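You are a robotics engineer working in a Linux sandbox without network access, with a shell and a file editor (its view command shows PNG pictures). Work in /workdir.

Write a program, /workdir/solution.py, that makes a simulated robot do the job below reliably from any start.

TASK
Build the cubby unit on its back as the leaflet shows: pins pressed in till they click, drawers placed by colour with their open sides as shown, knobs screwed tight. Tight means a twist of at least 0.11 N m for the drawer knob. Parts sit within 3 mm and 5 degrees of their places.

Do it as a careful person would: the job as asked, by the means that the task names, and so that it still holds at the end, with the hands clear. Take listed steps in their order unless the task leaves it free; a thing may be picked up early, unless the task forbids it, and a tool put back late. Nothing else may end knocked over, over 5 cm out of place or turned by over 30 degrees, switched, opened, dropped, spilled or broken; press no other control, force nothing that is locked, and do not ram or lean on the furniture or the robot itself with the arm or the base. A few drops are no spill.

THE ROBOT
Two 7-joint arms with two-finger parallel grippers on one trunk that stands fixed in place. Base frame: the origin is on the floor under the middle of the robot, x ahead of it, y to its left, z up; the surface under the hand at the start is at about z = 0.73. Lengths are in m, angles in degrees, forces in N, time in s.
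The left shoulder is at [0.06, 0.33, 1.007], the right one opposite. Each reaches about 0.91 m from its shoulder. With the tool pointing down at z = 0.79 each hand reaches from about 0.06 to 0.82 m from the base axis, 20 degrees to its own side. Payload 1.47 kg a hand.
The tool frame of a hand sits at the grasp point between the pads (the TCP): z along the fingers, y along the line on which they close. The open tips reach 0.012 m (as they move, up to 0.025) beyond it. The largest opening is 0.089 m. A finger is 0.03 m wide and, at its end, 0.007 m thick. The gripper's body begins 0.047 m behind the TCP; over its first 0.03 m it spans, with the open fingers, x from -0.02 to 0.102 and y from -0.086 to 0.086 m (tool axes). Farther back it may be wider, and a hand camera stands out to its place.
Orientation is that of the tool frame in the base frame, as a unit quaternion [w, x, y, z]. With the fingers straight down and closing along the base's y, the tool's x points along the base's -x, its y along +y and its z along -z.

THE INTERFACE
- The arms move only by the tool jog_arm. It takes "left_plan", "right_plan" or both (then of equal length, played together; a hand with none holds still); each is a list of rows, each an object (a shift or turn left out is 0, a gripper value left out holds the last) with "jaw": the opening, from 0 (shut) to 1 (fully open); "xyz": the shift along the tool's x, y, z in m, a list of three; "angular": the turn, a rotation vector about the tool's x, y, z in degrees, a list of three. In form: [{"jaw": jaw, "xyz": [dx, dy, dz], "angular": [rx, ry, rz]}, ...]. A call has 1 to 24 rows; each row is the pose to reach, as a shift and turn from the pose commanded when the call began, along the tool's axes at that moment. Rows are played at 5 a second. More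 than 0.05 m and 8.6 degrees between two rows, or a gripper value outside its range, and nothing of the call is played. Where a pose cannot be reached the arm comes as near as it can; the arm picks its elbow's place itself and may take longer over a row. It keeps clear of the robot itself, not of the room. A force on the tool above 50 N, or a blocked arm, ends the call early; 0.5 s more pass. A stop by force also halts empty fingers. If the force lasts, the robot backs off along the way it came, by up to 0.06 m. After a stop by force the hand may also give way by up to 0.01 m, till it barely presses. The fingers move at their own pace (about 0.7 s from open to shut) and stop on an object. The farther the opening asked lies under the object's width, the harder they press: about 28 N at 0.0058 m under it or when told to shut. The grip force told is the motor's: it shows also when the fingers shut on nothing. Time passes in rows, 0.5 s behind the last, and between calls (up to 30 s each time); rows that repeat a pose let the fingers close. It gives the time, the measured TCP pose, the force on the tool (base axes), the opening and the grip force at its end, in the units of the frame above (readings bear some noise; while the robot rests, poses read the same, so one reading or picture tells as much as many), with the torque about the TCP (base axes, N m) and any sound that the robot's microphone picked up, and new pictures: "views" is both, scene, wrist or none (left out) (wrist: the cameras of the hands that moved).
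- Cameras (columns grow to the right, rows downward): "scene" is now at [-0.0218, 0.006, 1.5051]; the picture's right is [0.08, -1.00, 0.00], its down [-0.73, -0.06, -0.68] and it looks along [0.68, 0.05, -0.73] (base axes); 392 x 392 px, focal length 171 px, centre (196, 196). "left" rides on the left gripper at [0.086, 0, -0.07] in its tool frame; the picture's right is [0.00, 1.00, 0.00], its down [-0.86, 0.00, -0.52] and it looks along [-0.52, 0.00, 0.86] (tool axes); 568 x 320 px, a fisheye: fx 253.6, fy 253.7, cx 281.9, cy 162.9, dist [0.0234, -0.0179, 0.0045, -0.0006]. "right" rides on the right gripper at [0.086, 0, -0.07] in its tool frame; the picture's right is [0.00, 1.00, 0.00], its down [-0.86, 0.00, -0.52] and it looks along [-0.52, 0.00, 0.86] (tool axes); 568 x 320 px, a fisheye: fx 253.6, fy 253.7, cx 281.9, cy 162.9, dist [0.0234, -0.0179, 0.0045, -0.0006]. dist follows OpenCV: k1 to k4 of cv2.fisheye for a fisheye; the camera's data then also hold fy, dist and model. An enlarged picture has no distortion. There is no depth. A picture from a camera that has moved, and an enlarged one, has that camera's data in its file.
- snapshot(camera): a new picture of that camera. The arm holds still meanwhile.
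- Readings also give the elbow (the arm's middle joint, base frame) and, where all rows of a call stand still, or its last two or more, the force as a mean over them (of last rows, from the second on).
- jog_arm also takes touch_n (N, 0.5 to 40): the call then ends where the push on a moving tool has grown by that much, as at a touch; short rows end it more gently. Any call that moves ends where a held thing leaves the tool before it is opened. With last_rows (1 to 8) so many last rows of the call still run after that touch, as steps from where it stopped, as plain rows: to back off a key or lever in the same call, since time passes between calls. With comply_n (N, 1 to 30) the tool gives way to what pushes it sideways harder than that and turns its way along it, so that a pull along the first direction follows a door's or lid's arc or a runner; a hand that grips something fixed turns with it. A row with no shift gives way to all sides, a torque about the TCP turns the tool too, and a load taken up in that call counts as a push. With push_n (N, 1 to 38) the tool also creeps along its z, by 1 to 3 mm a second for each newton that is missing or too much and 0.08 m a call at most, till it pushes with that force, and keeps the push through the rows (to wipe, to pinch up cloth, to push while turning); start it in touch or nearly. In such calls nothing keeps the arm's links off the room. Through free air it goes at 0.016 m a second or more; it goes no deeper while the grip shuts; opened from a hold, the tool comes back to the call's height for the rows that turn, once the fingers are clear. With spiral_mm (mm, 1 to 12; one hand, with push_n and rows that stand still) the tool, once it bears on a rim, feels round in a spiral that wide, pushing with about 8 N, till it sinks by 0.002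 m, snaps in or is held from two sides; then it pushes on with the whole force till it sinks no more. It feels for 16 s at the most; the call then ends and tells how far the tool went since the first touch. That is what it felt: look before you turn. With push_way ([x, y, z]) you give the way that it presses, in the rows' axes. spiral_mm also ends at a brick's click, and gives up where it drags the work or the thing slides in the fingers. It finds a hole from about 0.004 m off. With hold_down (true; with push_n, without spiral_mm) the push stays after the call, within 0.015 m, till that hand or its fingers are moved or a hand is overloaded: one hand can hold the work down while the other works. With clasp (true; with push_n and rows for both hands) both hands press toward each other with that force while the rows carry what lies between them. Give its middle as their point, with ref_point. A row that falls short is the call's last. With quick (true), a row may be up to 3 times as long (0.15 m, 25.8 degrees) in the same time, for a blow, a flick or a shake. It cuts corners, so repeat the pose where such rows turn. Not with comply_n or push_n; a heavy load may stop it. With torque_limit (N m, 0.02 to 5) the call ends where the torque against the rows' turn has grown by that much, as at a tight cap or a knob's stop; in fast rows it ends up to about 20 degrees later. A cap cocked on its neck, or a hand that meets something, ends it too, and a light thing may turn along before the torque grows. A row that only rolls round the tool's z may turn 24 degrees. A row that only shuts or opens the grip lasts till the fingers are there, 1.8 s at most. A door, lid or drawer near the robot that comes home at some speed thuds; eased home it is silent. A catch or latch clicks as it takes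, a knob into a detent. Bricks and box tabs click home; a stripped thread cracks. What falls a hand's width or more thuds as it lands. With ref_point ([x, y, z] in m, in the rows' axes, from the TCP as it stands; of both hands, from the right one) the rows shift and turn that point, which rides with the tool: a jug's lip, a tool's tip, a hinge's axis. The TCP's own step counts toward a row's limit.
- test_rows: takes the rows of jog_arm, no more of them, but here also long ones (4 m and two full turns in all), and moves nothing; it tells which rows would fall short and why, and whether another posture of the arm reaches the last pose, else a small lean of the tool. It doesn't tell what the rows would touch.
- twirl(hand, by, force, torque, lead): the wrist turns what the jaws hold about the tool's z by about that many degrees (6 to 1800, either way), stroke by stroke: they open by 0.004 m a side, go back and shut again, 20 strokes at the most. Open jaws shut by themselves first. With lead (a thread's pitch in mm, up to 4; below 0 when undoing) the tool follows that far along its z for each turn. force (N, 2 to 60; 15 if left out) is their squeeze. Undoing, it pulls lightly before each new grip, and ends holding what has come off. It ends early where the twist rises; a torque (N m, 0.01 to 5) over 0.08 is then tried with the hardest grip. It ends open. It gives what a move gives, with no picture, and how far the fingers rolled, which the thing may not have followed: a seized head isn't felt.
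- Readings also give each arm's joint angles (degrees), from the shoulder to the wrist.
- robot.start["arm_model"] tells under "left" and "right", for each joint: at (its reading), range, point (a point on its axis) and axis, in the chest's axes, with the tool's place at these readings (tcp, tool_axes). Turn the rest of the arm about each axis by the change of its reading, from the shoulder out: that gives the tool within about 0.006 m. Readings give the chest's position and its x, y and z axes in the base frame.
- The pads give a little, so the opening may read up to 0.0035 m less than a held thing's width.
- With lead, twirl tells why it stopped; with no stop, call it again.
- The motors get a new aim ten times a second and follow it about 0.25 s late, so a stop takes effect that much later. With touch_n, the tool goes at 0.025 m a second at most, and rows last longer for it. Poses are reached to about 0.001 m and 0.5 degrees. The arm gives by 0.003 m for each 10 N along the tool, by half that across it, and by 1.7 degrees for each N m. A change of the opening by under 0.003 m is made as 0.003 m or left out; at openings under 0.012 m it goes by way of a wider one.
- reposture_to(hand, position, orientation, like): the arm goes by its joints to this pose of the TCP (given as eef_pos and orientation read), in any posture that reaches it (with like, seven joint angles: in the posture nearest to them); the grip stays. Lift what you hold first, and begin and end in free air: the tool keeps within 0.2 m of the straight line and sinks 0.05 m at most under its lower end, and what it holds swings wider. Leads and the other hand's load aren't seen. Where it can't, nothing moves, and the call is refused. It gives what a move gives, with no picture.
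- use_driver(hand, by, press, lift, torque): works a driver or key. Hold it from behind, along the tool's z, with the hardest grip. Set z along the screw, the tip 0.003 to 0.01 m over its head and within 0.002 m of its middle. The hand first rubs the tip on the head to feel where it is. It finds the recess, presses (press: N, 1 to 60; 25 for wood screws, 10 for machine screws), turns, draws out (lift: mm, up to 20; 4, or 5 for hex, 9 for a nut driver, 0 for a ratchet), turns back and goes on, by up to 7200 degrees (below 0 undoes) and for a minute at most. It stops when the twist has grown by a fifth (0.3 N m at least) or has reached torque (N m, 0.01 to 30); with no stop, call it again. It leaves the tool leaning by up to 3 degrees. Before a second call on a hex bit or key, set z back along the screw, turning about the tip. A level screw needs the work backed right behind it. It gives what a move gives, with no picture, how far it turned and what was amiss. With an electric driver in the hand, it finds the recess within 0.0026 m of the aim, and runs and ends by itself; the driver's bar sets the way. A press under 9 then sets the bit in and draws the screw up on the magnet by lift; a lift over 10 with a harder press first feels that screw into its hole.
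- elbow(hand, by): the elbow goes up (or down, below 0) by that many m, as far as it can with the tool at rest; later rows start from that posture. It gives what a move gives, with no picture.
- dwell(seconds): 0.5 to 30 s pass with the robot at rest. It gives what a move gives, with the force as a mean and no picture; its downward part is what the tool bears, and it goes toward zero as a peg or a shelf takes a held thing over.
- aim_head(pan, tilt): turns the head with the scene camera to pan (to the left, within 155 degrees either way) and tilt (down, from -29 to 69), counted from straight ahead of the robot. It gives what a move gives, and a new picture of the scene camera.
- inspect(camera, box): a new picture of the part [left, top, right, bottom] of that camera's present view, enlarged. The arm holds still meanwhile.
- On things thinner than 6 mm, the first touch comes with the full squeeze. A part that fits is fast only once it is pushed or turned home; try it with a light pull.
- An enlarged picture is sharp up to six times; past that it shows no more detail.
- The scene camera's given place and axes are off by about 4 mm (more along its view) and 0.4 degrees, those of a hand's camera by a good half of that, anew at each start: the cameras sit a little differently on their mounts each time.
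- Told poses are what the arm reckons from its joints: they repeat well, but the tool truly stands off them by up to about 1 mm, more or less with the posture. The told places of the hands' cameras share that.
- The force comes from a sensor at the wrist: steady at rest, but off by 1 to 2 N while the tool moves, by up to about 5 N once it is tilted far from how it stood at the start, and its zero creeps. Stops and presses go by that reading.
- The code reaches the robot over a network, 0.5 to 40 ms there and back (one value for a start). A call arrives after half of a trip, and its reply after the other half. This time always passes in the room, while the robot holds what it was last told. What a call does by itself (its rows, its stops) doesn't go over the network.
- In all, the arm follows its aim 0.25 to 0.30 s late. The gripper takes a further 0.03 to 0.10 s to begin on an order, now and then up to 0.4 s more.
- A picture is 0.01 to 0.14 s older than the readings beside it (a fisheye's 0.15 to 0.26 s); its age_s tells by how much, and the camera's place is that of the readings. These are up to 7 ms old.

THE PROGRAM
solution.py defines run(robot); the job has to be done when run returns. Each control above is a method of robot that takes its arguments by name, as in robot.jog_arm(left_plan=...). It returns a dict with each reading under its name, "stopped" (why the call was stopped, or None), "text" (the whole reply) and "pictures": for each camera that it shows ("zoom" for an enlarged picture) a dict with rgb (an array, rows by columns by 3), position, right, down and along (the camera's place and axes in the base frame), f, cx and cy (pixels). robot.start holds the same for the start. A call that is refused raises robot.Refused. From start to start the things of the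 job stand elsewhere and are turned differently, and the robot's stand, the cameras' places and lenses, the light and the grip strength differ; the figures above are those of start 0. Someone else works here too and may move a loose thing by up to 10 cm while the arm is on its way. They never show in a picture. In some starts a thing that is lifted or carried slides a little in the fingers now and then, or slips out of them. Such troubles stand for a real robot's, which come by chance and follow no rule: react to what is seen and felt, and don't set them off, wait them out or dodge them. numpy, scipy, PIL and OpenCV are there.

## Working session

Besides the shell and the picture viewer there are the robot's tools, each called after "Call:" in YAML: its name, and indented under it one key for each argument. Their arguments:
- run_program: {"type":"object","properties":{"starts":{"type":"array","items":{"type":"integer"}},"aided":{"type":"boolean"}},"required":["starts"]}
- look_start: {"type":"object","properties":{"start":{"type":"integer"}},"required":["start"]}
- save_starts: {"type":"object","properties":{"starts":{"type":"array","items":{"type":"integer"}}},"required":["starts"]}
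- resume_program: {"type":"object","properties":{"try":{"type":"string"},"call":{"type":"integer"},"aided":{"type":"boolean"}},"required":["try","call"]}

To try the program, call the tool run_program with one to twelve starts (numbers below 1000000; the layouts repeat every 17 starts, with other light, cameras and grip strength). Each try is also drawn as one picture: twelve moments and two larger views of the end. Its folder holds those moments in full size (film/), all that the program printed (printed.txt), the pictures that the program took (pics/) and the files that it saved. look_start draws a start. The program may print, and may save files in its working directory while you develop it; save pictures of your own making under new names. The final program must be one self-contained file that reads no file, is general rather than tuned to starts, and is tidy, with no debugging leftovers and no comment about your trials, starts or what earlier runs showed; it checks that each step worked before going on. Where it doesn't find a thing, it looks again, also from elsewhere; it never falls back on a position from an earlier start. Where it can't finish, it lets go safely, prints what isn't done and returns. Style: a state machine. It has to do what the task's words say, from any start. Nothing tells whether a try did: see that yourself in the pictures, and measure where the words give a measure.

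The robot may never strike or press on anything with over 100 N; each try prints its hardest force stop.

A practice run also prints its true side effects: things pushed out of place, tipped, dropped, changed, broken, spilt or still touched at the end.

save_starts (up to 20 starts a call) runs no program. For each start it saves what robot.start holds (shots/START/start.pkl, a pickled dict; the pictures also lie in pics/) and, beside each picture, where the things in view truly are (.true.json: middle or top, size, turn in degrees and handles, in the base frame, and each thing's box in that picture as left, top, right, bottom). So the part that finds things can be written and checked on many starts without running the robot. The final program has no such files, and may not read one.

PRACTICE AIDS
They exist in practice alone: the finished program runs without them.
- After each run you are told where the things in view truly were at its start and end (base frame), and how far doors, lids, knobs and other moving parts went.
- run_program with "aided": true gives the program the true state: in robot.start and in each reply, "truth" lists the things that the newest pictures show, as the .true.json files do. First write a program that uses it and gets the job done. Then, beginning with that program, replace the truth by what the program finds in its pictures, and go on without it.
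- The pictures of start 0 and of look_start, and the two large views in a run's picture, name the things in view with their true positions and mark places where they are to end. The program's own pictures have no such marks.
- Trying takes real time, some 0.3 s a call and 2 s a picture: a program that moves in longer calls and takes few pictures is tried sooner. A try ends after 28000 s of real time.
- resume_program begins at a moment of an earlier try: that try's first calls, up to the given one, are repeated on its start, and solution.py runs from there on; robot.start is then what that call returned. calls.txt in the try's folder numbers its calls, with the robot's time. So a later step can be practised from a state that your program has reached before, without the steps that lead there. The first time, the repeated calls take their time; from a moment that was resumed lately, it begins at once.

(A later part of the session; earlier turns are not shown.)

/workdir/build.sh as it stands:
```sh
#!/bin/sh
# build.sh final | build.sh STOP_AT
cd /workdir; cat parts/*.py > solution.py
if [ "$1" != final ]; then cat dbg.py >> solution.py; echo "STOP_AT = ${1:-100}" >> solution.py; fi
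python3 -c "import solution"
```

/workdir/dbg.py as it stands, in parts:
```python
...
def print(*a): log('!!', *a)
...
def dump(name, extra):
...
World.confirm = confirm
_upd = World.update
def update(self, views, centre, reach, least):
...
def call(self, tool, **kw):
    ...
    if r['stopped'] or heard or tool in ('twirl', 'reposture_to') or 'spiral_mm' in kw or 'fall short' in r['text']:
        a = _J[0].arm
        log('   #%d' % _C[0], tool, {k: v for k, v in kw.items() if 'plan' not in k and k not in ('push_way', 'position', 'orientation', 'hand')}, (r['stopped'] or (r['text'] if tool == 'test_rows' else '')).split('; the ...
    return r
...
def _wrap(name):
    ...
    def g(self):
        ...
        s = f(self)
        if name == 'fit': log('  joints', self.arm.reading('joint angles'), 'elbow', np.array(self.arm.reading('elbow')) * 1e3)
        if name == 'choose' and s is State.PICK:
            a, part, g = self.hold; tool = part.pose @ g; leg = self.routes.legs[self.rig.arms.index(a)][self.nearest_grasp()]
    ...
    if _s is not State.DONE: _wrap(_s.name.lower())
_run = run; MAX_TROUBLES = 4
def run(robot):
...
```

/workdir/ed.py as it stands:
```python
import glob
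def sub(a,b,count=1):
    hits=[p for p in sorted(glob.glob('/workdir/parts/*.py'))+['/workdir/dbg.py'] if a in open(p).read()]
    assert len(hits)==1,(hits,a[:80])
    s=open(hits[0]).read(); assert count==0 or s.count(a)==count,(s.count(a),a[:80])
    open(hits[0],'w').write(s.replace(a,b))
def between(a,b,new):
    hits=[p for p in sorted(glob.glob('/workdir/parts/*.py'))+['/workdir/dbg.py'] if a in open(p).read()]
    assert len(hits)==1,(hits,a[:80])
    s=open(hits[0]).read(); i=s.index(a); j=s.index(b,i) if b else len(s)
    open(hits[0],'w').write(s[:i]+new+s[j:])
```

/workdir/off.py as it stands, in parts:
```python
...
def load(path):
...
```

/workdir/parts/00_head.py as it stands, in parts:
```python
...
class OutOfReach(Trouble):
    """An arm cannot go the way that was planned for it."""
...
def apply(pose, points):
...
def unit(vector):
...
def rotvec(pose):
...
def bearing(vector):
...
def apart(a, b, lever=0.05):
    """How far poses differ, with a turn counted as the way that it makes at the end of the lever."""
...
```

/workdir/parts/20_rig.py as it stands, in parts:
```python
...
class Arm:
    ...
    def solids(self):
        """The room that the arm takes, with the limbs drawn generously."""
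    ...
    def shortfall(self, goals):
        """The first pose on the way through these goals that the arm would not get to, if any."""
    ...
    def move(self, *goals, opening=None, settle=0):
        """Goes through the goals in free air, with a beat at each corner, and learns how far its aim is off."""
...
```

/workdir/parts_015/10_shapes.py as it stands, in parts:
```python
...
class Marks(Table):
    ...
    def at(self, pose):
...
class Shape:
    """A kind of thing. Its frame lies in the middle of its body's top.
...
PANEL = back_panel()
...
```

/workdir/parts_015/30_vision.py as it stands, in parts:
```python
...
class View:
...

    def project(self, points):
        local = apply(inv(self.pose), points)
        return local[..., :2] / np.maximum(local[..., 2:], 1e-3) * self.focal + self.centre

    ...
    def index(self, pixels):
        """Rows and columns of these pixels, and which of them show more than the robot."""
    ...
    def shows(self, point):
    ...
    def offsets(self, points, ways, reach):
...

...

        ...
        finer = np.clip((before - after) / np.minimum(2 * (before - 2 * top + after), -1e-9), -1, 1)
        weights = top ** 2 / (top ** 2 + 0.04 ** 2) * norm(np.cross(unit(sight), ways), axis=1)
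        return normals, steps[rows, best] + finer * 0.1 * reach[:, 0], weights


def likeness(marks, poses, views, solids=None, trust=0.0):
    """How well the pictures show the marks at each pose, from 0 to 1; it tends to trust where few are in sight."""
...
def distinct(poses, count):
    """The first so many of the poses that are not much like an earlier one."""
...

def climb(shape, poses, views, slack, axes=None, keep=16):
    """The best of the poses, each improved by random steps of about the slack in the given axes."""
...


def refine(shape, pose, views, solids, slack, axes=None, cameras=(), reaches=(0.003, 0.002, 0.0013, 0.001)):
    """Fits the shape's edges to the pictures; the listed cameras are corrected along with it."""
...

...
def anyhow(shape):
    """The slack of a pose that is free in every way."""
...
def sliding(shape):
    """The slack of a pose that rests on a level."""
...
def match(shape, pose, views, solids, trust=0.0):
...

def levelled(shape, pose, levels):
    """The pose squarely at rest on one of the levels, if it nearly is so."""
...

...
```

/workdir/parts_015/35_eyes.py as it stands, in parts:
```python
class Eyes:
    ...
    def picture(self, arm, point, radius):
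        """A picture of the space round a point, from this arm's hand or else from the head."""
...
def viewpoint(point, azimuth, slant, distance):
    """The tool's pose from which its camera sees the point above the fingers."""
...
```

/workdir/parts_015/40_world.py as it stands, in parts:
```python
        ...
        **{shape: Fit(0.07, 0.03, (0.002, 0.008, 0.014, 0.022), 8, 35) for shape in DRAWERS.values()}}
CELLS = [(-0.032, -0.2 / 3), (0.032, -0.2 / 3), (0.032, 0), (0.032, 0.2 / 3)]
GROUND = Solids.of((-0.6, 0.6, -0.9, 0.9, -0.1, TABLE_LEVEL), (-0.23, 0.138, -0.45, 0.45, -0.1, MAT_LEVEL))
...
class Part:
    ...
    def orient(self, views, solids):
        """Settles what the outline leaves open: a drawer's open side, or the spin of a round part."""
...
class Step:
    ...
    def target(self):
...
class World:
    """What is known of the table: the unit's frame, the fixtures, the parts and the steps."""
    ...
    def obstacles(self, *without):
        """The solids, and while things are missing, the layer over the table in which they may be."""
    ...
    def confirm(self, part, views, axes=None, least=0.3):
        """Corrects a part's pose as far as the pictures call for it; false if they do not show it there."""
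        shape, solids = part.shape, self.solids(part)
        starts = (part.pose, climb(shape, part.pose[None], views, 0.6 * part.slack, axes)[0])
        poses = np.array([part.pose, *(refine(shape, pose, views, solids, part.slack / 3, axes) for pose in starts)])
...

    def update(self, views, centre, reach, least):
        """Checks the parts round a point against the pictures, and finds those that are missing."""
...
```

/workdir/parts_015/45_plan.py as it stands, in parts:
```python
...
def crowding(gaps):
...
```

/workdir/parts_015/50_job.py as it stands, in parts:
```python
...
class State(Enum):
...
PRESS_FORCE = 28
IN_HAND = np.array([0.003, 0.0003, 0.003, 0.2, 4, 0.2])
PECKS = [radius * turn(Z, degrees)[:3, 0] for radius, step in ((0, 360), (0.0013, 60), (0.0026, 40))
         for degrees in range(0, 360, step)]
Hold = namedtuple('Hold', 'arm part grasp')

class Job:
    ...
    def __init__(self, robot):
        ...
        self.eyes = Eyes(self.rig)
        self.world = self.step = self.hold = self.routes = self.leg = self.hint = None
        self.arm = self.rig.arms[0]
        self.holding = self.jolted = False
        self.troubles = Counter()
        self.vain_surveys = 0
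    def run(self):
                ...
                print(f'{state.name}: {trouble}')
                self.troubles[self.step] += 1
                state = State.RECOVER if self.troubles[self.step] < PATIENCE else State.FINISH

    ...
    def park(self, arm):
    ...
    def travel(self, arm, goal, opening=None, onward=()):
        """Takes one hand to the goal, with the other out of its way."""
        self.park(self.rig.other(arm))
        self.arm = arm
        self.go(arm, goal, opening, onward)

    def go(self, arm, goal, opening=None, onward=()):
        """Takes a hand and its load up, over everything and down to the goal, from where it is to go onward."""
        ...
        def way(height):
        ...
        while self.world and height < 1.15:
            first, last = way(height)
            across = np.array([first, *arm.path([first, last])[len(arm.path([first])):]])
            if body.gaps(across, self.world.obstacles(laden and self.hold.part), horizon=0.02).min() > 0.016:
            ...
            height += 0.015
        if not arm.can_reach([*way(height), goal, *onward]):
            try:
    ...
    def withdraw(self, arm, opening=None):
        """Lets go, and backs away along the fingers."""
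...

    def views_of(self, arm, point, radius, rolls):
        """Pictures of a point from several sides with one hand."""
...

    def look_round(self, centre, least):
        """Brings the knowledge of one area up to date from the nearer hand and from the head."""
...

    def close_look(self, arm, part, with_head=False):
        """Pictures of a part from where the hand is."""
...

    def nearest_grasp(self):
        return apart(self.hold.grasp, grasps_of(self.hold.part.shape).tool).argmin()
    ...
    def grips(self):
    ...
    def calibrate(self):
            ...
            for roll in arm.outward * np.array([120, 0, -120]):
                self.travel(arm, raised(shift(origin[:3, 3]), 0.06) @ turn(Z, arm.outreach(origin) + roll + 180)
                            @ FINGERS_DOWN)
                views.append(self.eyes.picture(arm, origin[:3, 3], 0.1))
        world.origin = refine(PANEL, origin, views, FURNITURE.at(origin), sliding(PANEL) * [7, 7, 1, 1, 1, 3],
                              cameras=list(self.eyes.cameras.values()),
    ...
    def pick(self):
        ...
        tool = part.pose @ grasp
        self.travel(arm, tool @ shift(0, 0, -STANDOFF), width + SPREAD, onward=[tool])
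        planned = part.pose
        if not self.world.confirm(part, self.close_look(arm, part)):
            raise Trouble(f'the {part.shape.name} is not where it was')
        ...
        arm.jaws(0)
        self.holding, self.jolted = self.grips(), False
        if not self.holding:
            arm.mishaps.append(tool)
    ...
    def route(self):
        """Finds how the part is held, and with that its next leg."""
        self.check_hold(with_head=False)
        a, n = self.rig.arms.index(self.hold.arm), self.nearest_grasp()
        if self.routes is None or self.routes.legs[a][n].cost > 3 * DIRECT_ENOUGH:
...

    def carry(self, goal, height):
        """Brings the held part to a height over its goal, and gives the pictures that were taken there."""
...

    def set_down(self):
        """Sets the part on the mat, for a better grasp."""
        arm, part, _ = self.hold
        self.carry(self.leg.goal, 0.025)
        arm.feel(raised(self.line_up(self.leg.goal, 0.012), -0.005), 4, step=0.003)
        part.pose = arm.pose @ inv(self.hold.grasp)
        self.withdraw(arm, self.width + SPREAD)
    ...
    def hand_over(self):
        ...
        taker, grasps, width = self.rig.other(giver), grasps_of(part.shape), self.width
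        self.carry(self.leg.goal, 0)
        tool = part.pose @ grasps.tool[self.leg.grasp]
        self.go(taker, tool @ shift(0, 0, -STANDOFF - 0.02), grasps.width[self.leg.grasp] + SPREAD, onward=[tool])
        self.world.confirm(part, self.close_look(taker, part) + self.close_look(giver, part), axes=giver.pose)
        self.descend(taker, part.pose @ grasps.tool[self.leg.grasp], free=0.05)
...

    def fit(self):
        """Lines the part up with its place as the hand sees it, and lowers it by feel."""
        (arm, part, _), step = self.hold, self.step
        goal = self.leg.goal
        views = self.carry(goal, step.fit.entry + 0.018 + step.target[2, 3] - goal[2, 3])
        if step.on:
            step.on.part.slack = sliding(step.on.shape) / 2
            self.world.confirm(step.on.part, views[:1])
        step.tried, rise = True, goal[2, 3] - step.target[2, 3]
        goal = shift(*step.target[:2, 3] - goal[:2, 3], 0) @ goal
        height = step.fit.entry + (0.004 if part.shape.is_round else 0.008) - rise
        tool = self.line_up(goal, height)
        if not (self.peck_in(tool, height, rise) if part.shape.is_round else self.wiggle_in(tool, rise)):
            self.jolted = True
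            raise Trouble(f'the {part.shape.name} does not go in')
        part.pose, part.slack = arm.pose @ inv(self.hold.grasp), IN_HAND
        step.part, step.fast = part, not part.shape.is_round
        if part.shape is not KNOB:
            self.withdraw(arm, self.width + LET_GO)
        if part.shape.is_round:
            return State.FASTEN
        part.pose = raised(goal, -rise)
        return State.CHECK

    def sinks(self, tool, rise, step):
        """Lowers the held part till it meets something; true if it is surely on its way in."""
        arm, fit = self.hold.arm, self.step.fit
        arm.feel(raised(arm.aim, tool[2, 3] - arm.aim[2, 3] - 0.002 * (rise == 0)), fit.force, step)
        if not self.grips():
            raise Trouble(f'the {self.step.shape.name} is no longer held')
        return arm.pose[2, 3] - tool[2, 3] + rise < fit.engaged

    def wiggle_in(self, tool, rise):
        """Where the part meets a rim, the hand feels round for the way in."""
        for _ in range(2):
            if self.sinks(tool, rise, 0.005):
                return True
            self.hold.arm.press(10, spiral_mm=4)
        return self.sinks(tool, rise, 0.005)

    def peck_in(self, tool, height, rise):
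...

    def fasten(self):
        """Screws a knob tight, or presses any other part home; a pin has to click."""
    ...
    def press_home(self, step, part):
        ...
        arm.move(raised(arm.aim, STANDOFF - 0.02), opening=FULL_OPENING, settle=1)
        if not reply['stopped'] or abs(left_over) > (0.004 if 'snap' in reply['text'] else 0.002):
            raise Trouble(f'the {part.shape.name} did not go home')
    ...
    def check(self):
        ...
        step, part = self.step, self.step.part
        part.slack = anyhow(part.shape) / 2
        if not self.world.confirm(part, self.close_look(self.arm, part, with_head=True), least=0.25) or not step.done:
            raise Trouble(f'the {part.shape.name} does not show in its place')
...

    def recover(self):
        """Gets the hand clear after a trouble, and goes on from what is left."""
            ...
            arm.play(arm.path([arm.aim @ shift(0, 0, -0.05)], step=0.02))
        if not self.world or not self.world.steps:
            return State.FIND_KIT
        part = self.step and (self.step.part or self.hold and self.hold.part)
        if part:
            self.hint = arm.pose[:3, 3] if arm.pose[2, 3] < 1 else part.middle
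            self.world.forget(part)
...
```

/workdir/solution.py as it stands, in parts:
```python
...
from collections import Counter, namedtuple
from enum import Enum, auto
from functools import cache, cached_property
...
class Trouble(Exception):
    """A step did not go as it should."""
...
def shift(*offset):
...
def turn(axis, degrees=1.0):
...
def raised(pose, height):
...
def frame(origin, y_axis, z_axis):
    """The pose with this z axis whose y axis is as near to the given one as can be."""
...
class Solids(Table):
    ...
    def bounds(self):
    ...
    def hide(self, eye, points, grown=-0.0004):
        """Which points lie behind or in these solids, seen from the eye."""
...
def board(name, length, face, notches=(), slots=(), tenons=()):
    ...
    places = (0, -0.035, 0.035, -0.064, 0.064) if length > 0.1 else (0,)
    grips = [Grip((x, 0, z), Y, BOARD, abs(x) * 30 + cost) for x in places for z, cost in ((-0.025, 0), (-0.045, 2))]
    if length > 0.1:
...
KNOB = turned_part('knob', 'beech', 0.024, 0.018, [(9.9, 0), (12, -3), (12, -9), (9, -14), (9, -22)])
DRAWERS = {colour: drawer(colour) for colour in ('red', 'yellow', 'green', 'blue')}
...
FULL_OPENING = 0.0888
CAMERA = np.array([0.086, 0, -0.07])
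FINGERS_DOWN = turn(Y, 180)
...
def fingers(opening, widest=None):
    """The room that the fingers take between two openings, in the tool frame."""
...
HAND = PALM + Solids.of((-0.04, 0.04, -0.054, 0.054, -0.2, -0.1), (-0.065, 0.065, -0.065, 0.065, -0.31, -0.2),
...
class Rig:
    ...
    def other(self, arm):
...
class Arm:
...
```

```bash
cd /workdir; cat > e2.py <<'E'
from ed import *
sub('''        weights = top ** 2 / (top ** 2 + 0.04 ** 2) * norm(np.cross(unit(sight), ways), axis=1)
''','''        weights = (top ** 2 / (top ** 2 + 0.04 ** 2) * norm(np.cross(unit(sight), ways), axis=1)
                   / (1 + (norm(sight, axis=1) / self.focal / 0.0007) ** 2))
''')
sub('''def levelled(shape, pose, levels):''','''def locate(shape, pose, views, solids, slack, axes=None):
    """A pose corrected as far as the pictures call for it, and how well it then shows."""
    starts = (pose, climb(shape, pose[None], views, 0.6 * slack, axes)[0])
    poses = np.array([pose, *(refine(shape, start, views, solids, slack / 3, axes) for start in starts)])
    scores = np.array([match(shape, other, views, solids, trust=0.65) for other in poses])
    best = (scores - np.minimum(12 * apart(poses, pose), 0.12) - [0.03, 0, 0]).argmax()
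    return poses[best], scores[best]


def levelled(shape, pose, levels):''')
between('''        shape, solids = part.shape, self.solids(part)
        starts''','''    def update(self''','''        solids = self.solids(part)
        pose, score = locate(part.shape, part.pose, views, solids, part.slack, axes)
        if score >= least:
            part.pose = pose
            part.orient(views, solids)
        return score >= least

    def align(self, views):
        """Takes the unit to stand where the first picture shows it, and brings the other pictures in line."""
        placed = [step.part for step in self.steps if step.done]
        boards = [(PANEL, np.eye(4))] + [(part.shape, inv(self.origin) @ part.pose) for part in placed
                                         if not part.shape.is_round]
        whole = Shape('unit', PANEL.size, sum(shape.body.at(pose) for shape, pose in boards),
                      sum(shape.marks.at(pose) for shape, pose in boards))
        others = sum([GROUND.at(self.origin), *(part.solids for part in self.parts if part not in placed)])
        motion = locate(whole, self.origin, views[:1], others, UNIT_SLACK)[0] @ inv(self.origin)
        self.origin = motion @ self.origin
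        for step in self.steps:
            step.place = motion @ step.place
        for part in placed:
            part.pose = motion @ part.pose
        for view in views[1:]:
            seen = locate(whole, self.origin, [view], others, VIEW_SLACK)[0]
            view.move(self.origin @ inv(seen))

''')
sub('''    def project(self, points):
        local = apply(inv(self.pose), points)''','''    def move(self, motion):
        self.told, self.screens = motion @ self.told, self.screens.at(motion)

    def project(self, points):
        local = apply(inv(self.pose), points)''')
sub('''CELLS = [''','''UNIT_SLACK = np.array([0.004, 0.004, 0.00003, 0.01, 0.01, 0.5])
VIEW_SLACK = np.array([0.004, 0.004, 0.002, 0.3, 0.3, 0.5])
CELLS = [''')
E
python3 e2.py; cat > t12.py <<'E'
from off import *
# replay hover confirms with alignment
for st in (4,5,7,9,10):
  f='runs/015_start%d'%st
  for c in sorted(glob.glob(f+'/c*.pkl')):
    d=pickle.load(open(c,'rb'))
    if d['axes'] is None or len(d['views'])<2: continue
    w,views,d=load(c); part=w.parts[d['part']]; o=w.origin; t=time.process_time(); told=views[1].told
    w.align(views); q=inv(o)@w.origin; m=inv(o)@views[1].told@inv(told)@o
    print(st,c[-7:-4],part.shape.name[:6],'origin',(q[:2,3]*1e3).round(1),'%.2f'%bearing(q[:3,0]),'head',(m[:3,3]*1e3).round(1),rotvec(m).round(2).tolist(),'cpu %.1f'%(time.process_time()-t),'abs',(w.origin[:2,3]*1e3).round(1),'%.2f'%bearing(w.origin[:3,0]))
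E
python3 t12.py
```

```text
4 033 side p origin [-1.8  0.6] 0.02 head [-1.   0.5 -0.2] [0.01, -0.01, -0.03] cpu 0.2 abs [538.2   0.1] 0.43
4 039 side p origin [-0.5  1.7] -0.01 head [-0.2  1.2 -0.1] [-0.0, 0.01, 0.04] cpu 0.2 abs [539.5   1.2] 0.40
4 045 shelf  origin [-0.5  0.2] 0.17 head [-0.4  0.1  0. ] [-0.01, -0.03, 0.06] cpu 0.2 abs [539.6  -0.3] 0.57
4 051 shelf  origin [-0.3  0.2] 0.16 head [-0.1 -0.1  0.1] [-0.02, -0.02, 0.06] cpu 0.2 abs [539.7  -0.3] 0.57
4 057 shelf  origin [-0.6  0.8] 0.11 head [-0.3  0.8  0. ] [-0.02, -0.01, -0.0] cpu 0.3 abs [539.4   0.3] 0.51
4 091 divide origin [-0.3 -0.3] -0.00 head [-0.8 -0.5 -0.2] [0.0, -0.0, -0.05] cpu 0.3 abs [539.7  -0.8] 0.41
4 097 divide origin [ 1.2 -0.8] -0.06 head [ 0.9 -0.8  0.1] [0.01, 0.0, -0.06] cpu 0.3 abs [541.2  -1.2] 0.35
4 100 divide origin [ 0.3 -0.8] 0.07 head [ 1.  -0.9  0.1] [0.01, -0.0, -0.05] cpu 0.4 abs [540.3  -1.3] 0.48
4 103 divide origin [ 0.7 -0.3] 0.12 head [ 0.8 -0.4  0.1] [0.01, 0.0, -0.08] cpu 0.4 abs [540.7  -0.8] 0.53
5 033 side p origin [-0.6 -0.7] 0.02 head [-0.1 -0.5  0. ] [0.0, -0.0, 0.0] cpu 0.2 abs [488.9  48.9] 0.07
5 039 side p origin [-0.1 -0.2] 0.02 head [-0.2 -0.1 -0.1] [-0.0, 0.01, 0.02] cpu 0.2 abs [489.3  49.4] 0.07
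5 045 shelf  origin [ 0.5 -0.4] -0.07 head [ 0.3 -0.3  0.2] [-0.03, 0.03, 0.04] cpu 0.3 abs [490.   49.2] -0.02
5 051 shelf  origin [0.3 0.1] 0.14 head [0.2 0.2 0. ] [-0.01, 0.0, 0.07] cpu 0.3 abs [489.8  49.7] 0.19
5 054 shelf  origin [ 0.4 -0.1] 0.18 head [0.7 0.  0.1] [-0.0, -0.0, -0.11] cpu 0.3 abs [489.9  49.5] 0.23
5 069 shelf  origin [-0.1  0.8] 0.55 head [-0.1  0.5  0. ] [0.01, 0.0, -0.04] cpu 0.3 abs [489.3  50.5] 0.60
7 033 side p origin [-0.1  0.3] 0.04 head [0.2 0.3 0. ] [-0.0, 0.0, 0.01] cpu 0.2 abs [439.9   1.1] -0.01
7 039 side p origin [-0.3 -0.3] 0.02 head [-0.7 -0.  -0.1] [-0.0, -0.0, 0.02] cpu 0.2 abs [439.7   0.4] -0.03
7 045 shelf  origin [0.4 0.3] 0.00 head [-0.2  0.5  0. ] [0.02, -0.0, 0.05] cpu 0.3 abs [440.4   1. ] -0.04
7 051 shelf  origin [0.4 0.2] -0.05 head [-0.1  0.4  0.1] [0.02, 0.0, 0.01] cpu 0.3 abs [440.4   0.9] -0.09
7 054 shelf  origin [ 0.1 -0.2] 0.35 head [0.1 0.1 0.1] [-0.0, -0.0, -0.11] cpu 0.3 abs [440.1   0.6] 0.31
7 057 shelf  origin [-0.7  0.8] -0.16 head [-0.2  0.3  0.1] [0.02, -0.01, -0.01] cpu 0.3 abs [439.3   1.6] -0.21
7 063 shelf  origin [-0.3  0.6] 0.05 head [-0.1  0.1  0. ] [-0.0, -0.0, -0.02] cpu 0.3 abs [439.7   1.4] 0.00
9 033 side p origin [-1.7 -0.1] -0.02 head [-1.5 -0.1 -0.3] [0.0, 0.0, -0.0] cpu 0.2 abs [ 489.7 -100.3] 0.21
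9 039 side p origin [-0.7  0.7] -0.07 head [-0.1  0.2 -0.2] [0.0, 0.01, 0.05] cpu 0.2 abs [490.7 -99.5] 0.17
9 045 shelf  origin [1.  0.3] -0.02 head [0.6 0.2 0.1] [-0.02, -0.01, 0.07] cpu 0.3 abs [492.5 -99.9] 0.22
9 051 shelf  origin [0.5 0.6] -0.01 head [0.3 0.3 0.2] [-0.02, -0.03, 0.06] cpu 0.3 abs [491.9 -99.6] 0.22
9 057 shelf  origin [0.4 0.3] -0.09 head [ 0.2  0.2 -0. ] [-0.01, -0.0, -0.02] cpu 0.3 abs [ 491.9 -100. ] 0.15
9 095 divide origin [-1.  -0.8] 0.01 head [-1.7 -0.9 -0.3] [0.02, -0.03, -0.07] cpu 0.4 abs [ 490.5 -101. ] 0.25
9 098 divide origin [-0.4 -0.5] 0.03 head [-1.6 -0.4 -0.3] [0.02, -0.03, -0.12] cpu 0.4 abs [ 491.1 -100.8] 0.26
9 101 divide origin [-0.4 -0.5] 0.01 head [-1.6 -0.5 -0.3] [0.02, -0.03, -0.13] cpu 0.4 abs [ 491.1 -100.8] 0.24
10 033 side p origin [-0.8  0.5] 0.01 head [-0.6  0.6 -0.1] [-0.0, 0.01, 0.01] cpu 0.2 abs [588.7 -50.2] 0.31
10 039 side p origin [-0.6  0. ] -0.29 head [-0.2  0.4  0. ] [0.02, 0.01, -0.09] cpu 0.2 abs [588.9 -50.7] 0.01
10 045 shelf  origin [-0.8 -0.5] -0.03 head [-0.6  0.2  0.2] [-0.01, -0.02, 0.0] cpu 0.3 abs [588.7 -51.2] 0.28
10 053 shelf  origin [-1.9 -1.5] -0.15 head [-1.5 -0.8 -0.1] [0.0, -0.0, -0.04] cpu 0.3 abs [587.7 -52.3] 0.15
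```

```bash
cd /workdir; cat > e3.py <<'E'
from ed import *
sub("for z, cost in ((-0.025, 0), (-0.045, 2))]","for z, cost in ((-0.036, 0), (-0.02, 1.5))]")
between('''def climb(shape, poses''','''def refine(''','''def jittered(shape, poses, slack, count, axes):
    """Each pose, and so many random steps from it of about the slack, in the given axes or round its middle."""
    random = np.random.default_rng(round(1e6 * slack[0]))
    steps = random.normal(size=(count, 6)) * slack * (random.random((count, 6)) < 0.7)
    motions = np.array([np.eye(4)] + [shift(step[:3]) @ turn(step[3:]) for step in steps])
    pivots = np.array([shift(apply(pose, shape.middle)) if axes is None else axes for pose in poses])[:, None]
    return pivots @ motions @ inv(pivots) @ poses[:, None]


def climb(shape, poses, views, slack, axes=None, keep=16):
    """The best of the poses, each improved by ever smaller random steps."""
    for marks, count in ((shape.sketch[shape.sketch.tag >= 0], 10000), (shape.sketch, 1500), (shape.sample, 600)):
        scores = [likeness(marks, poses[k:k + 500], views) for k in range(0, len(poses), 500)]
        poses = poses[np.argsort(-np.concatenate(scores))[:count]]
    poses = distinct(poses, keep)
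    for scale in (1, 0.7, 0.5, 0.35, 0.2):
        trials = jittered(shape, poses, slack * scale, 24, axes)
        scores = likeness(shape.sample, trials.reshape(-1, 4, 4), views).reshape(len(poses), -1)
        poses = trials[np.arange(len(poses)), scores.argmax(1)]
    scores = scores.max(1)
    return distinct(poses[np.argsort(-scores)[:np.sum(scores >= 0.45 * scores.max())]], keep)


''')
sub('''    starts = (pose, climb(shape, pose[None], views, 0.6 * slack, axes)[0])
''','''    starts = (pose, *climb(shape, jittered(shape, pose[None], slack, 400, axes)[0], views, slack / 3, axes, keep=2))
''')
sub('''np.minimum(12 * apart(poses, pose), 0.12) - [0.03, 0, 0]).argmax()''','''np.minimum(12 * apart(poses, pose), 0.12) - 0.03 * (apart(poses, pose) == 0)).argmax()''')
between('''IN_HAND = np''','''Hold = named''','''HOVER = 0.03
IN_HAND = np.array([0.005, 0.002, 0.005, 0.5, 6, 0.5])
PECKS = 0.0012 * np.array([(0, 0, 0), (0, 0, 0), (1, 0, 0), (-1, 0, 0), (0, 1, 0), (0, -1, 0),
                           (1.3, 1.3, 0), (-1.3, -1.3, 0), (1.3, -1.3, 0), (-1.3, 1.3, 0)])
''')
sub('''        self.world = self.step = self.hold = self.routes = self.leg = self.hint = None
        self.arm = self.rig.arms[0]
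        self.holding = self.jolted = False
''','''        self.world = self.step = self.hold = self.routes = self.leg = self.hint = self.watcher = self.trouble = None
        self.arm = self.rig.arms[0]
        self.holding = False
''')
sub('''                self.troubles[self.step] += 1
''','''                self.trouble = trouble
                self.troubles[self.step] += 1
''')
sub('''        self.park(self.rig.other(arm))
        self.arm = arm
''','''        self.watcher = None
        self.park(self.rig.other(arm))
        self.arm = arm
''')
between('''        if not arm.can_reach([*way''','''        first, last = way(height)
        if apart(first''','''        if arm.wound_up and not laden or arm.shortfall([*way(height), goal, *onward]) is not None:
            arm.play(arm.path(way(height + 0.06)[:1]))
            for pose in way(height + 0.06):
                with suppress(Trouble):
                    arm.reposture(pose)
                missed = arm.shortfall([*way(height), goal, *onward])
                if missed is None:
                    break
            else:
                arm.mishaps.append(min([goal, *onward], key=lambda pose: apart(pose, missed, lever=0.15)))
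                raise OutOfReach(f'the {arm.side} arm cannot get there')
''')
sub('from enum import Enum','from contextlib import suppress\nfrom enum import Enum')
between('''    def views_of(self''','''    def look_round(self''','''    def viewpoints(self, arm, point, azimuths, slants, distances, *more_solids):
        """The poses from which a hand may look at a point, and what each costs."""
        choices = np.array(list(itertools.product(azimuths, slants, distances)))
        poses = np.array([viewpoint(point, *choice) for choice in choices])
        solids = sum([self.world.obstacles(), *more_solids])
        gaps = (HAND + fingers(FULL_OPENING)).gaps(poses, solids, horizon=0.04)
        return poses, (arm.effort(poses) + crowding(gaps - 0.028) + abs(choices[:, 1] - slants[0]) / 12
                       + 10 * abs(choices[:, 2] - distances[0]))

    def views_of(self, arm, point, radius, rolls):
        """Pictures of a point from several sides with one hand; sides that it does not get to are left out."""
        views = []
        for roll in rolls:
            poses, costs = self.viewpoints(arm, point, [bearing(point - arm.shoulder) + roll],
                                           range(30, -41, -10), (0.32, 0.27))
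            if np.isfinite(costs.min()):
                with suppress(OutOfReach):
                    self.travel(arm, poses[costs.argmin()], FULL_OPENING)
                    views.append(self.eyes.picture(arm, point, radius))
        return views

    def watch(self):
        """Brings the free hand to where it sees the held part from aside, face on and from the robot's side."""
        arm, part, grasp = self.hold
        watcher, pose = self.rig.other(arm), arm.pose @ inv(grasp)
        middle, points = apply(pose, part.shape.middle), apply(pose, part.shape.sketch.point)
        for _ in range(2):
            poses, costs = self.viewpoints(watcher, middle - 0.03 * Z, range(0, 360, 15), (60, 50, 40),
                                           (0.3, 0.36, 0.42), arm.solids)
            eyes = (poses @ [*CAMERA, 1])[:, :3]
            sights = unit((middle - eyes) * [1, 1, 0])
            costs += (6 * (1 - abs(sights @ arm.pose[:3, 1])) + [6 * arm.solids.hide(eye, points).mean() for eye in eyes]
                      + (part.shape in DRAWERS.values()) * 12 * np.maximum(0, 0.6 - sights[:, 0]))
            costs[watcher.outward * (eyes - middle)[:, 1] < 0.15] = np.inf
            if np.isfinite(costs.min()):
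                with suppress(OutOfReach):
                    self.go(watcher, poses[costs.argmin()], FULL_OPENING)
                    self.watcher = watcher
                    return

''')
between('''    def close_look(self''','''    def nearest_grasp''','''    def close_look(self, part, *arms):
        """Pictures of a part from where these hands are, or from the head for None."""
        radius = 0.6 * norm(np.subtract(*part.solids[:1].bounds())) + 0.03
        return [self.eyes.picture(arm, part.middle, radius) for arm in arms]

    def look_at_place(self, part):
        """Pictures of a part over the unit from the hand and from aside, in line with the unit as the hand sees it."""
        point = (part.middle + self.step.target[:3, 3]) / 2
        radius = max(0.6 * norm(part.shape.size) + 0.03, 0.09)
        views = [self.eyes.picture(arm, point, radius) for arm in (self.arm, self.watcher)]
        self.world.align(views)
        return views

    def check_hold(self):
        """Makes sure that the part is still held."""
        arm, part, grasp = self.hold
        if not self.grips():
            raise Trouble(f'the {part.shape.name} is no longer held')
        part.pose, part.slack = arm.pose @ inv(grasp), IN_HAND

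    def measure_hold(self, views):
        """Finds how the part sits in the fingers."""
        arm, part, _ = self.hold
        self.world.confirm(part, views, axes=arm.pose, least=0)
        self.hold = Hold(arm, part, inv(part.pose) @ arm.pose)

''')
sub('''                self.travel(arm, raised(shift(origin[:3, 3]), 0.06) @ turn(Z, arm.outreach(origin) + roll + 180)
                            @ FINGERS_DOWN)
                views.append(self.eyes.picture(arm, origin[:3, 3], 0.1))
''','''                with suppress(OutOfReach):
                    self.travel(arm, shift(origin[:3, 3] + 0.06 * Z) @ turn(Z, arm.outreach(origin) + roll + 180)
                                @ FINGERS_DOWN)
                    views.append(self.eyes.picture(arm, origin[:3, 3], 0.1))
''')
sub('''        self.travel(arm, tool @ shift(0, 0, -STANDOFF), width + SPREAD, onward=[tool])
        planned = part.pose
        if not self.world.confirm(part, self.close_look(arm, part)):''','''        release = self.routes.legs[self.rig.arms.index(arm)][self.nearest_grasp()].goal @ grasp
        self.travel(arm, tool @ shift(0, 0, -STANDOFF), width + SPREAD,
                    onward=[tool, raised(tool, 0.15), raised(release, 0.1), release])
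        planned = part.pose
        if not self.world.confirm(part, self.close_look(part, arm)):''')
sub('''        self.holding, self.jolted = self.grips(), False
''','''        self.holding = self.grips()
''')
sub('''        """Finds how the part is held, and with that its next leg."""
        self.check_hold(with_head=False)
''','''        """Finds the held part's next leg."""
        self.check_hold()
''')
between('''    def carry(self''','''    def set_down''','''    def carry(self, height):
        """Brings the held part to a height over the goal of its leg."""
        tool = self.leg.goal @ self.hold.grasp
        self.travel(self.hold.arm, raised(tool, height), onward=[tool])
        self.check_hold()

    def line_up(self, goal):
        """Sets the held part squarely at a pose nearby, and tells how far aside or askew it was."""
        arm, part, grasp = self.hold
        if part.shape.is_round:
            goal = frame(goal[:3, 3], part.pose[:3, 1], goal[:3, 2])
        error = apart(raised(part.pose, goal[2, 3] - part.pose[2, 3]), goal)
        if error > 0.04:
            raise Trouble(f'the {part.shape.name} is held otherwise than planned')
        arm.move(goal @ grasp, settle=1)
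        self.check_hold()
        return error

''')
sub('''        self.carry(self.leg.goal, 0.025)
        arm.feel(raised(self.line_up(self.leg.goal, 0.012), -0.005), 4, step=0.003)
''','''        self.carry(HOVER)
        self.measure_hold(self.close_look(part, arm, None))
        self.line_up(raised(self.leg.goal, 0.012))
        arm.feel(raised(arm.aim, -0.018), 4, step=0.003)
''')
sub('''        self.carry(self.leg.goal, 0)
''','''        self.carry(0)
        self.measure_hold(self.close_look(part, giver, None))
''')
sub('''self.close_look(taker, part) + self.close_look(giver, part), axes''','''self.close_look(part, taker, giver), axes''')
between('''    def fit(self):''','''    def fasten(self''','''    def fit(self):
        """Lowers the part into its place by feel; where it meets a rim, it is aimed and set on anew."""
        (arm, part, _), step = self.hold, self.step
        release = inv(step.target) @ self.leg.goal
        depth = step.fit.entry + 0.006 - release[2, 3]
        self.carry(depth - 0.006 + HOVER)
        self.watch()
        for offset in PECKS:
            self.take_aim(raised(release, depth), offset)
            step.tried, start = True, arm.aim
            arm.feel(raised(start, -depth - 0.002 * (release[2, 3] < 0.001)), step.fit.force, step=0.003)
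            self.check_hold()
            left_over = part.pose[2, 3] - step.target[2, 3]
            if left_over < step.fit.engaged:
                break
            if arm.feel(start, 20)['stopped']:
                raise Trouble(f'the {part.shape.name} is stuck')
            self.check_hold()
        else:
            raise Trouble(f'the {part.shape.name} does not go in')
        step.part, step.fast = part, not part.shape.is_round and left_over < release[2, 3] + 0.002
        if part.shape is not KNOB:
            self.withdraw(arm, self.width + LET_GO)
        if not step.fast:
            return State.FASTEN
        part.pose = step.target
        return State.CHECK

    def take_aim(self, over, offset):
        """Lines the held part up over its place, and looks again as long as that takes much."""
        step = self.step
        for _ in range(3):
            views = self.look_at_place(self.hold.part)
            self.measure_hold(views)
            if step.on:
                step.on.part.slack = sliding(step.on.shape) / 2
                self.world.confirm(step.on.part, views)
            if self.line_up(shift(offset) @ step.target @ over) < 0.005:
                break

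''')
sub('''        if not reply['stopped'] or abs(left_over) > (0.004''','''        if abs(left_over) > (0.004''')
between('''        part.slack = anyhow(part.shape) / 2
''','''    def recover''','''        views = self.look_at_place(part)
        part.slack = anyhow(part.shape) / 2
        if not self.world.confirm(part, views, least=0.25) or not step.done:
            raise Trouble(f'the {part.shape.name} does not show in its place')
        part.pose = step.target
        return State.CHOOSE

''')
sub('''        if not self.world or not self.world.steps:
            return State.FIND_KIT
''','''        if not self.world or not self.world.steps:
            return State.FIND_KIT
        if isinstance(self.trouble, OutOfReach):
            return State.CHOOSE
''')
# debug
between('''        if name == 'fit': log(''','''        if name == 'choose' and s is''','')
sub('''_upd = World.update''','''_al = World.align
def align(self, views):
    dump('a%03d' % views[0].n, dict(views=[v.n for v in views])); o = self.origin; t = views[1].told
    _al(self, views); q = inv(o) @ self.origin; m = inv(o) @ views[1].told @ inv(t) @ o
    log('  align', (q[:2, 3] * 1e3).round(1), '%.2f' % bearing(q[:3, 0]), 'aside', (m[:3, 3] * 1e3).round(1), 'eye', (apply(inv(o), views[1].eye) * 1e3).round(0))
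World.align = align
_upd = World.update''')
sub('''a = _J[0].arm
''','''a = _J[0].arm; a = next((b for b in self.arms if b.side == kw.get('hand') or b.side + '_plan' in kw), a)
''')
sub("'w%.1f' % (a.opening * 1e3))","'w%.1f' % (a.opening * 1e3), *([a.reading('joint angles')] if tool in ('test_rows', 'reposture_to') else []))")
sub('MAX_TROUBLES = 4','MAX_TROUBLES = 6')
E
python3 e3.py; ./build.sh 100; grep -n "jolted\|can_reach\|\.press(\|with_head" solution.py; sed -n '/def fasten/,/def from_above/p' parts/50_job.py
```

```text
    def fasten(self):
        """Screws a knob tight, or presses any other part home; a pin has to click."""
        step, part = self.step, self.step.part
        if part.shape is KNOB:
            self.screw(step, part)
        else:
            self.press_home(step, part)
        step.fast, part.pose = True, step.target
        return State.CHECK

    def from_above(self, part, tools, opening):
```

Call:
run_program:
  starts: [4,5,7,0]
  aided: true

```text
start 4: the program ran to its end; ended at 1028 s after 843 calls; force stops 0; side effects: none; picture: runs/017_start4/film.png
truly, at the start (base frame, m): side panel middle [0.39, 0.27, 0.781], turned 0.0 degrees; side panel middle [0.45, 0.27, 0.781], turned 0.0 degrees; shelf board middle [0.51, 0.3, 0.777], turned -90.0 degrees; shelf board middle [0.57, 0.3, 0.777], turned -90.0 degrees; shelf board middle [0.63, 0.3, 0.777], turned -90.0 degrees; divider middle [0.38, 0.095, 0.781], turned 0.0 degrees; divider middle [0.38, 0.0, 0.781], turned 0.0 degrees; divider middle [0.38, -0.095, 0.781], turned 0.0 degrees; small red drawer middle [0.612, -0.342, 0.786], turned -13.0 degrees; small yellow drawer middle [0.53, -0.305, 0.786], turned -95.0 degrees; small blue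 drawer middle [0.601, -0.199, 0.786], turned 20.0 degrees; small green drawer middle [0.506, -0.2, 0.786], turned 110.0 degrees; drawer knob middle [0.417, -0.203, 0.753], turned 107.0 degrees; locking pin middle [0.305, -0.226, 0.754], turned -83.0 degrees; drawer knob middle [0.445, -0.251, 0.753], turned -90.0 degrees; locking pin middle [0.339, -0.248, 0.766], turned 178.0 degrees
truly, at the end (base frame, m): side panel middle [0.541, -0.099, 0.785], turned 90.0 degrees; side panel middle [0.541, 0.101, 0.785], turned 90.0 degrees; shelf board middle [0.541, 0.001, 0.789], turned 90.0 degrees; shelf board middle [0.605, 0.001, 0.789], turned -90.0 degrees; shelf board middle [0.477, 0.001, 0.789], turned -90.0 degrees; divider middle [0.573, 0.034, 0.785], turned 90.0 degrees; divider middle [0.573, -0.032, 0.785], turned 90.0 degrees; divider middle [0.509, -0.032, 0.785], turned -90.0 degrees; small red drawer middle [0.56, 0.068, 0.847], turned -180.0 degrees; small yellow drawer middle [0.573, 0.001, 0.798], turned -90.0 degrees; small blue drawer middle [0.574, -0.065, 0.798], turned -90.0 degrees; small green drawer middle [0.508, -0.065, 0.798], turned -90.0 degrees; drawer knob middle [0.417, -0.203, 0.753], turned 107.0 degrees; locking pin middle [0.605, -0.099, 0.812], turned 145.0 degrees; drawer knob middle [0.445, -0.251, 0.753], turned -90.0 degrees; locking pin middle [0.477, 0.101, 0.812], turned 178.0 degrees
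done 15 troubles 6

start 5: the program ran to its end; ended at 1638 s after 880 calls; force stops 0; side effects: none; picture: runs/017_start5/film.png
truly, at the start (base frame, m): side panel middle [0.34, 0.32, 0.781], turned 0.0 degrees; side panel middle [0.4, 0.32, 0.781], turned 0.0 degrees; shelf board middle [0.46, 0.35, 0.777], turned -90.0 degrees; shelf board middle [0.52, 0.35, 0.777], turned -90.0 degrees; shelf board middle [0.58, 0.35, 0.777], turned -90.0 degrees; divider middle [0.33, 0.145, 0.781], turned 0.0 degrees; divider middle [0.33, 0.05, 0.781], turned 0.0 degrees; divider middle [0.33, -0.045, 0.781], turned 0.0 degrees; small red drawer middle [0.565, -0.276, 0.786], turned 99.0 degrees; small yellow drawer middle [0.482, -0.265, 0.786], turned -107.0 degrees; small blue drawer middle [0.595, -0.156, 0.786], turned -72.0 degrees; small green drawer middle [0.484, -0.136, 0.786], turned 147.0 degrees; drawer knob middle [0.42, -0.14, 0.753], turned -114.0 degrees; locking pin middle [0.291, -0.162, 0.766], turned 17.0 degrees; drawer knob middle [0.382, -0.196, 0.753], turned 50.0 degrees; locking pin middle [0.33, -0.193, 0.77], turned -90.0 degrees
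truly, at the end (base frame, m): side panel middle [0.49, -0.05, 0.785], turned 90.0 degrees; side panel middle [0.491, 0.15, 0.785], turned 90.0 degrees; shelf board middle [0.426, 0.05, 0.789], turned 90.0 degrees; shelf board middle [0.49, 0.05, 0.789], turned -90.0 degrees; shelf board middle [0.555, 0.05, 0.789], turned 90.0 degrees; divider middle [0.522, 0.017, 0.785], turned 89.0 degrees; divider middle [0.522, 0.084, 0.785], turned 89.0 degrees; divider middle [0.458, 0.017, 0.785], turned 90.0 degrees; small red drawer middle [0.522, 0.117, 0.798], turned -90.0 degrees; small yellow drawer middle [0.523, 0.05, 0.798], turned -90.0 degrees; small blue drawer middle [0.521, -0.017, 0.798], turned -91.0 degrees; small green drawer middle [0.457, -0.016, 0.798], turned -89.0 degrees; drawer knob middle [0.523, 0.05, 0.846], turned 35.0 degrees; locking pin middle [0.555, 0.15, 0.812], turned 101.0 degrees; drawer knob middle [0.521, -0.017, 0.845], turned 109.0 degrees; locking pin middle [0.554, -0.05, 0.812], turned 60.0 degrees
done 18 troubles 6

start 7: the program ran to its end; ended at 1185 s after 684 calls; force stops 0; side effects: none; picture: runs/017_start7/film.png
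truly, at the start (base frame, m): side panel middle [0.29, 0.27, 0.781], turned 0.0 degrees; side panel middle [0.35, 0.27, 0.781], turned 0.0 degrees; shelf board middle [0.41, 0.3, 0.777], turned -90.0 degrees; shelf board middle [0.47, 0.3, 0.777], turned -90.0 degrees; shelf board middle [0.53, 0.3, 0.777], turned -90.0 degrees; divider middle [0.28, 0.095, 0.781], turned 0.0 degrees; divider middle [0.28, 0.0, 0.781], turned 0.0 degrees; divider middle [0.28, -0.095, 0.781], turned 0.0 degrees; small red drawer middle [0.556, -0.326, 0.786], turned 20.0 degrees; small yellow drawer middle [0.43, -0.305, 0.786], turned -95.0 degrees; small blue drawer middle [0.537, -0.198, 0.786], turned 82.0 degrees; small green drawer middle [0.43, -0.215, 0.786], turned -82.0 degrees; drawer knob middle [0.374, -0.153, 0.753], turned -12.0 degrees; locking pin middle [0.28, -0.161, 0.766], turned 176.0 degrees; drawer knob middle [0.366, -0.236, 0.753], turned 56.0 degrees; locking pin middle [0.209, -0.236, 0.745], turned -80.0 degrees
truly, at the end (base frame, m): side panel middle [0.441, -0.1, 0.785], turned 90.0 degrees; side panel middle [0.441, 0.1, 0.785], turned 90.0 degrees; shelf board middle [0.505, 0.0, 0.789], turned 90.0 degrees; shelf board middle [0.377, 0.0, 0.789], turned -90.0 degrees; shelf board middle [0.441, 0.0, 0.789], turned -90.0 degrees; divider middle [0.473, -0.033, 0.785], turned 89.0 degrees; divider middle [0.408, -0.033, 0.785], turned 90.0 degrees; divider middle [0.473, 0.034, 0.785], turned -90.0 degrees; small red drawer middle [0.473, 0.067, 0.798], turned -89.0 degrees; small yellow drawer middle [0.473, 0.001, 0.798], turned -90.0 degrees; small blue drawer middle [0.473, -0.067, 0.798], turned -91.0 degrees; small green drawer middle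 [0.409, -0.066, 0.798], turned -89.0 degrees; drawer knob middle [0.374, -0.153, 0.753], turned -12.0 degrees; locking pin middle [0.505, -0.1, 0.812], turned 85.0 degrees; drawer knob middle [0.477, -0.067, 0.868], turned 52.0 degrees; locking pin middle [0.377, -0.1, 0.812], turned 34.0 degrees
done 17 troubles 6

start 0: the program ran to its end; ended at 1654 s after 881 calls; force stops 0; side effects: none; picture: runs/017_start0/film.png
truly, at the start (base frame, m): side panel middle [0.44, 0.27, 0.781], turned 0.0 degrees; side panel middle [0.5, 0.27, 0.781], turned 0.0 degrees; shelf board middle [0.56, 0.3, 0.777], turned -90.0 degrees; shelf board middle [0.62, 0.3, 0.777], turned -90.0 degrees; shelf board middle [0.68, 0.3, 0.777], turned -90.0 degrees; divider middle [0.43, 0.095, 0.781], turned 0.0 degrees; divider middle [0.43, 0.0, 0.781], turned 0.0 degrees; divider middle [0.43, -0.095, 0.781], turned 0.0 degrees; small red drawer middle [0.805, -0.258, 0.756], turned 91.0 degrees; small yellow drawer middle [0.58, -0.305, 0.786], turned -95.0 degrees; small blue drawer middle [0.627, -0.192, 0.786], turned 92.0 degrees; small green drawer middle [0.553, -0.22, 0.786], turned -68.0 degrees; drawer knob middle [0.495, -0.195, 0.753], turned -90.0 degrees; locking pin middle [0.443, -0.156, 0.766], turned -131.0 degrees; drawer knob middle [0.495, -0.251, 0.753], turned -90.0 degrees; locking pin middle [0.399, -0.24, 0.766], turned -117.0 degrees
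truly, at the end (base frame, m): side panel middle [0.59, -0.1, 0.785], turned 90.0 degrees; side panel middle [0.591, 0.1, 0.785], turned 90.0 degrees; shelf board middle [0.59, -0.001, 0.789], turned 90.0 degrees; shelf board middle [0.655, -0.001, 0.789], turned 90.0 degrees; shelf board middle [0.526, 0.0, 0.789], turned 90.0 degrees; divider middle [0.558, -0.033, 0.785], turned 90.0 degrees; divider middle [0.622, -0.034, 0.785], turned -91.0 degrees; divider middle [0.622, 0.033, 0.785], turned 90.0 degrees; small red drawer middle [0.623, 0.067, 0.798], turned -90.0 degrees; small yellow drawer middle [0.623, 0.001, 0.798], turned -90.0 degrees; small blue drawer middle [0.622, -0.068, 0.798], turned -90.0 degrees; small green drawer middle [0.558, -0.067, 0.798], turned -89.0 degrees; drawer knob middle [0.623, 0.001, 0.868], turned 89.0 degrees; locking pin middle [0.655, 0.099, 0.812], turned -11.0 degrees; drawer knob middle [0.623, 0.001, 0.845], turned -60.0 degrees; locking pin middle [0.526, -0.1, 0.812], turned -117.0 degrees
done 18 troubles 6
```

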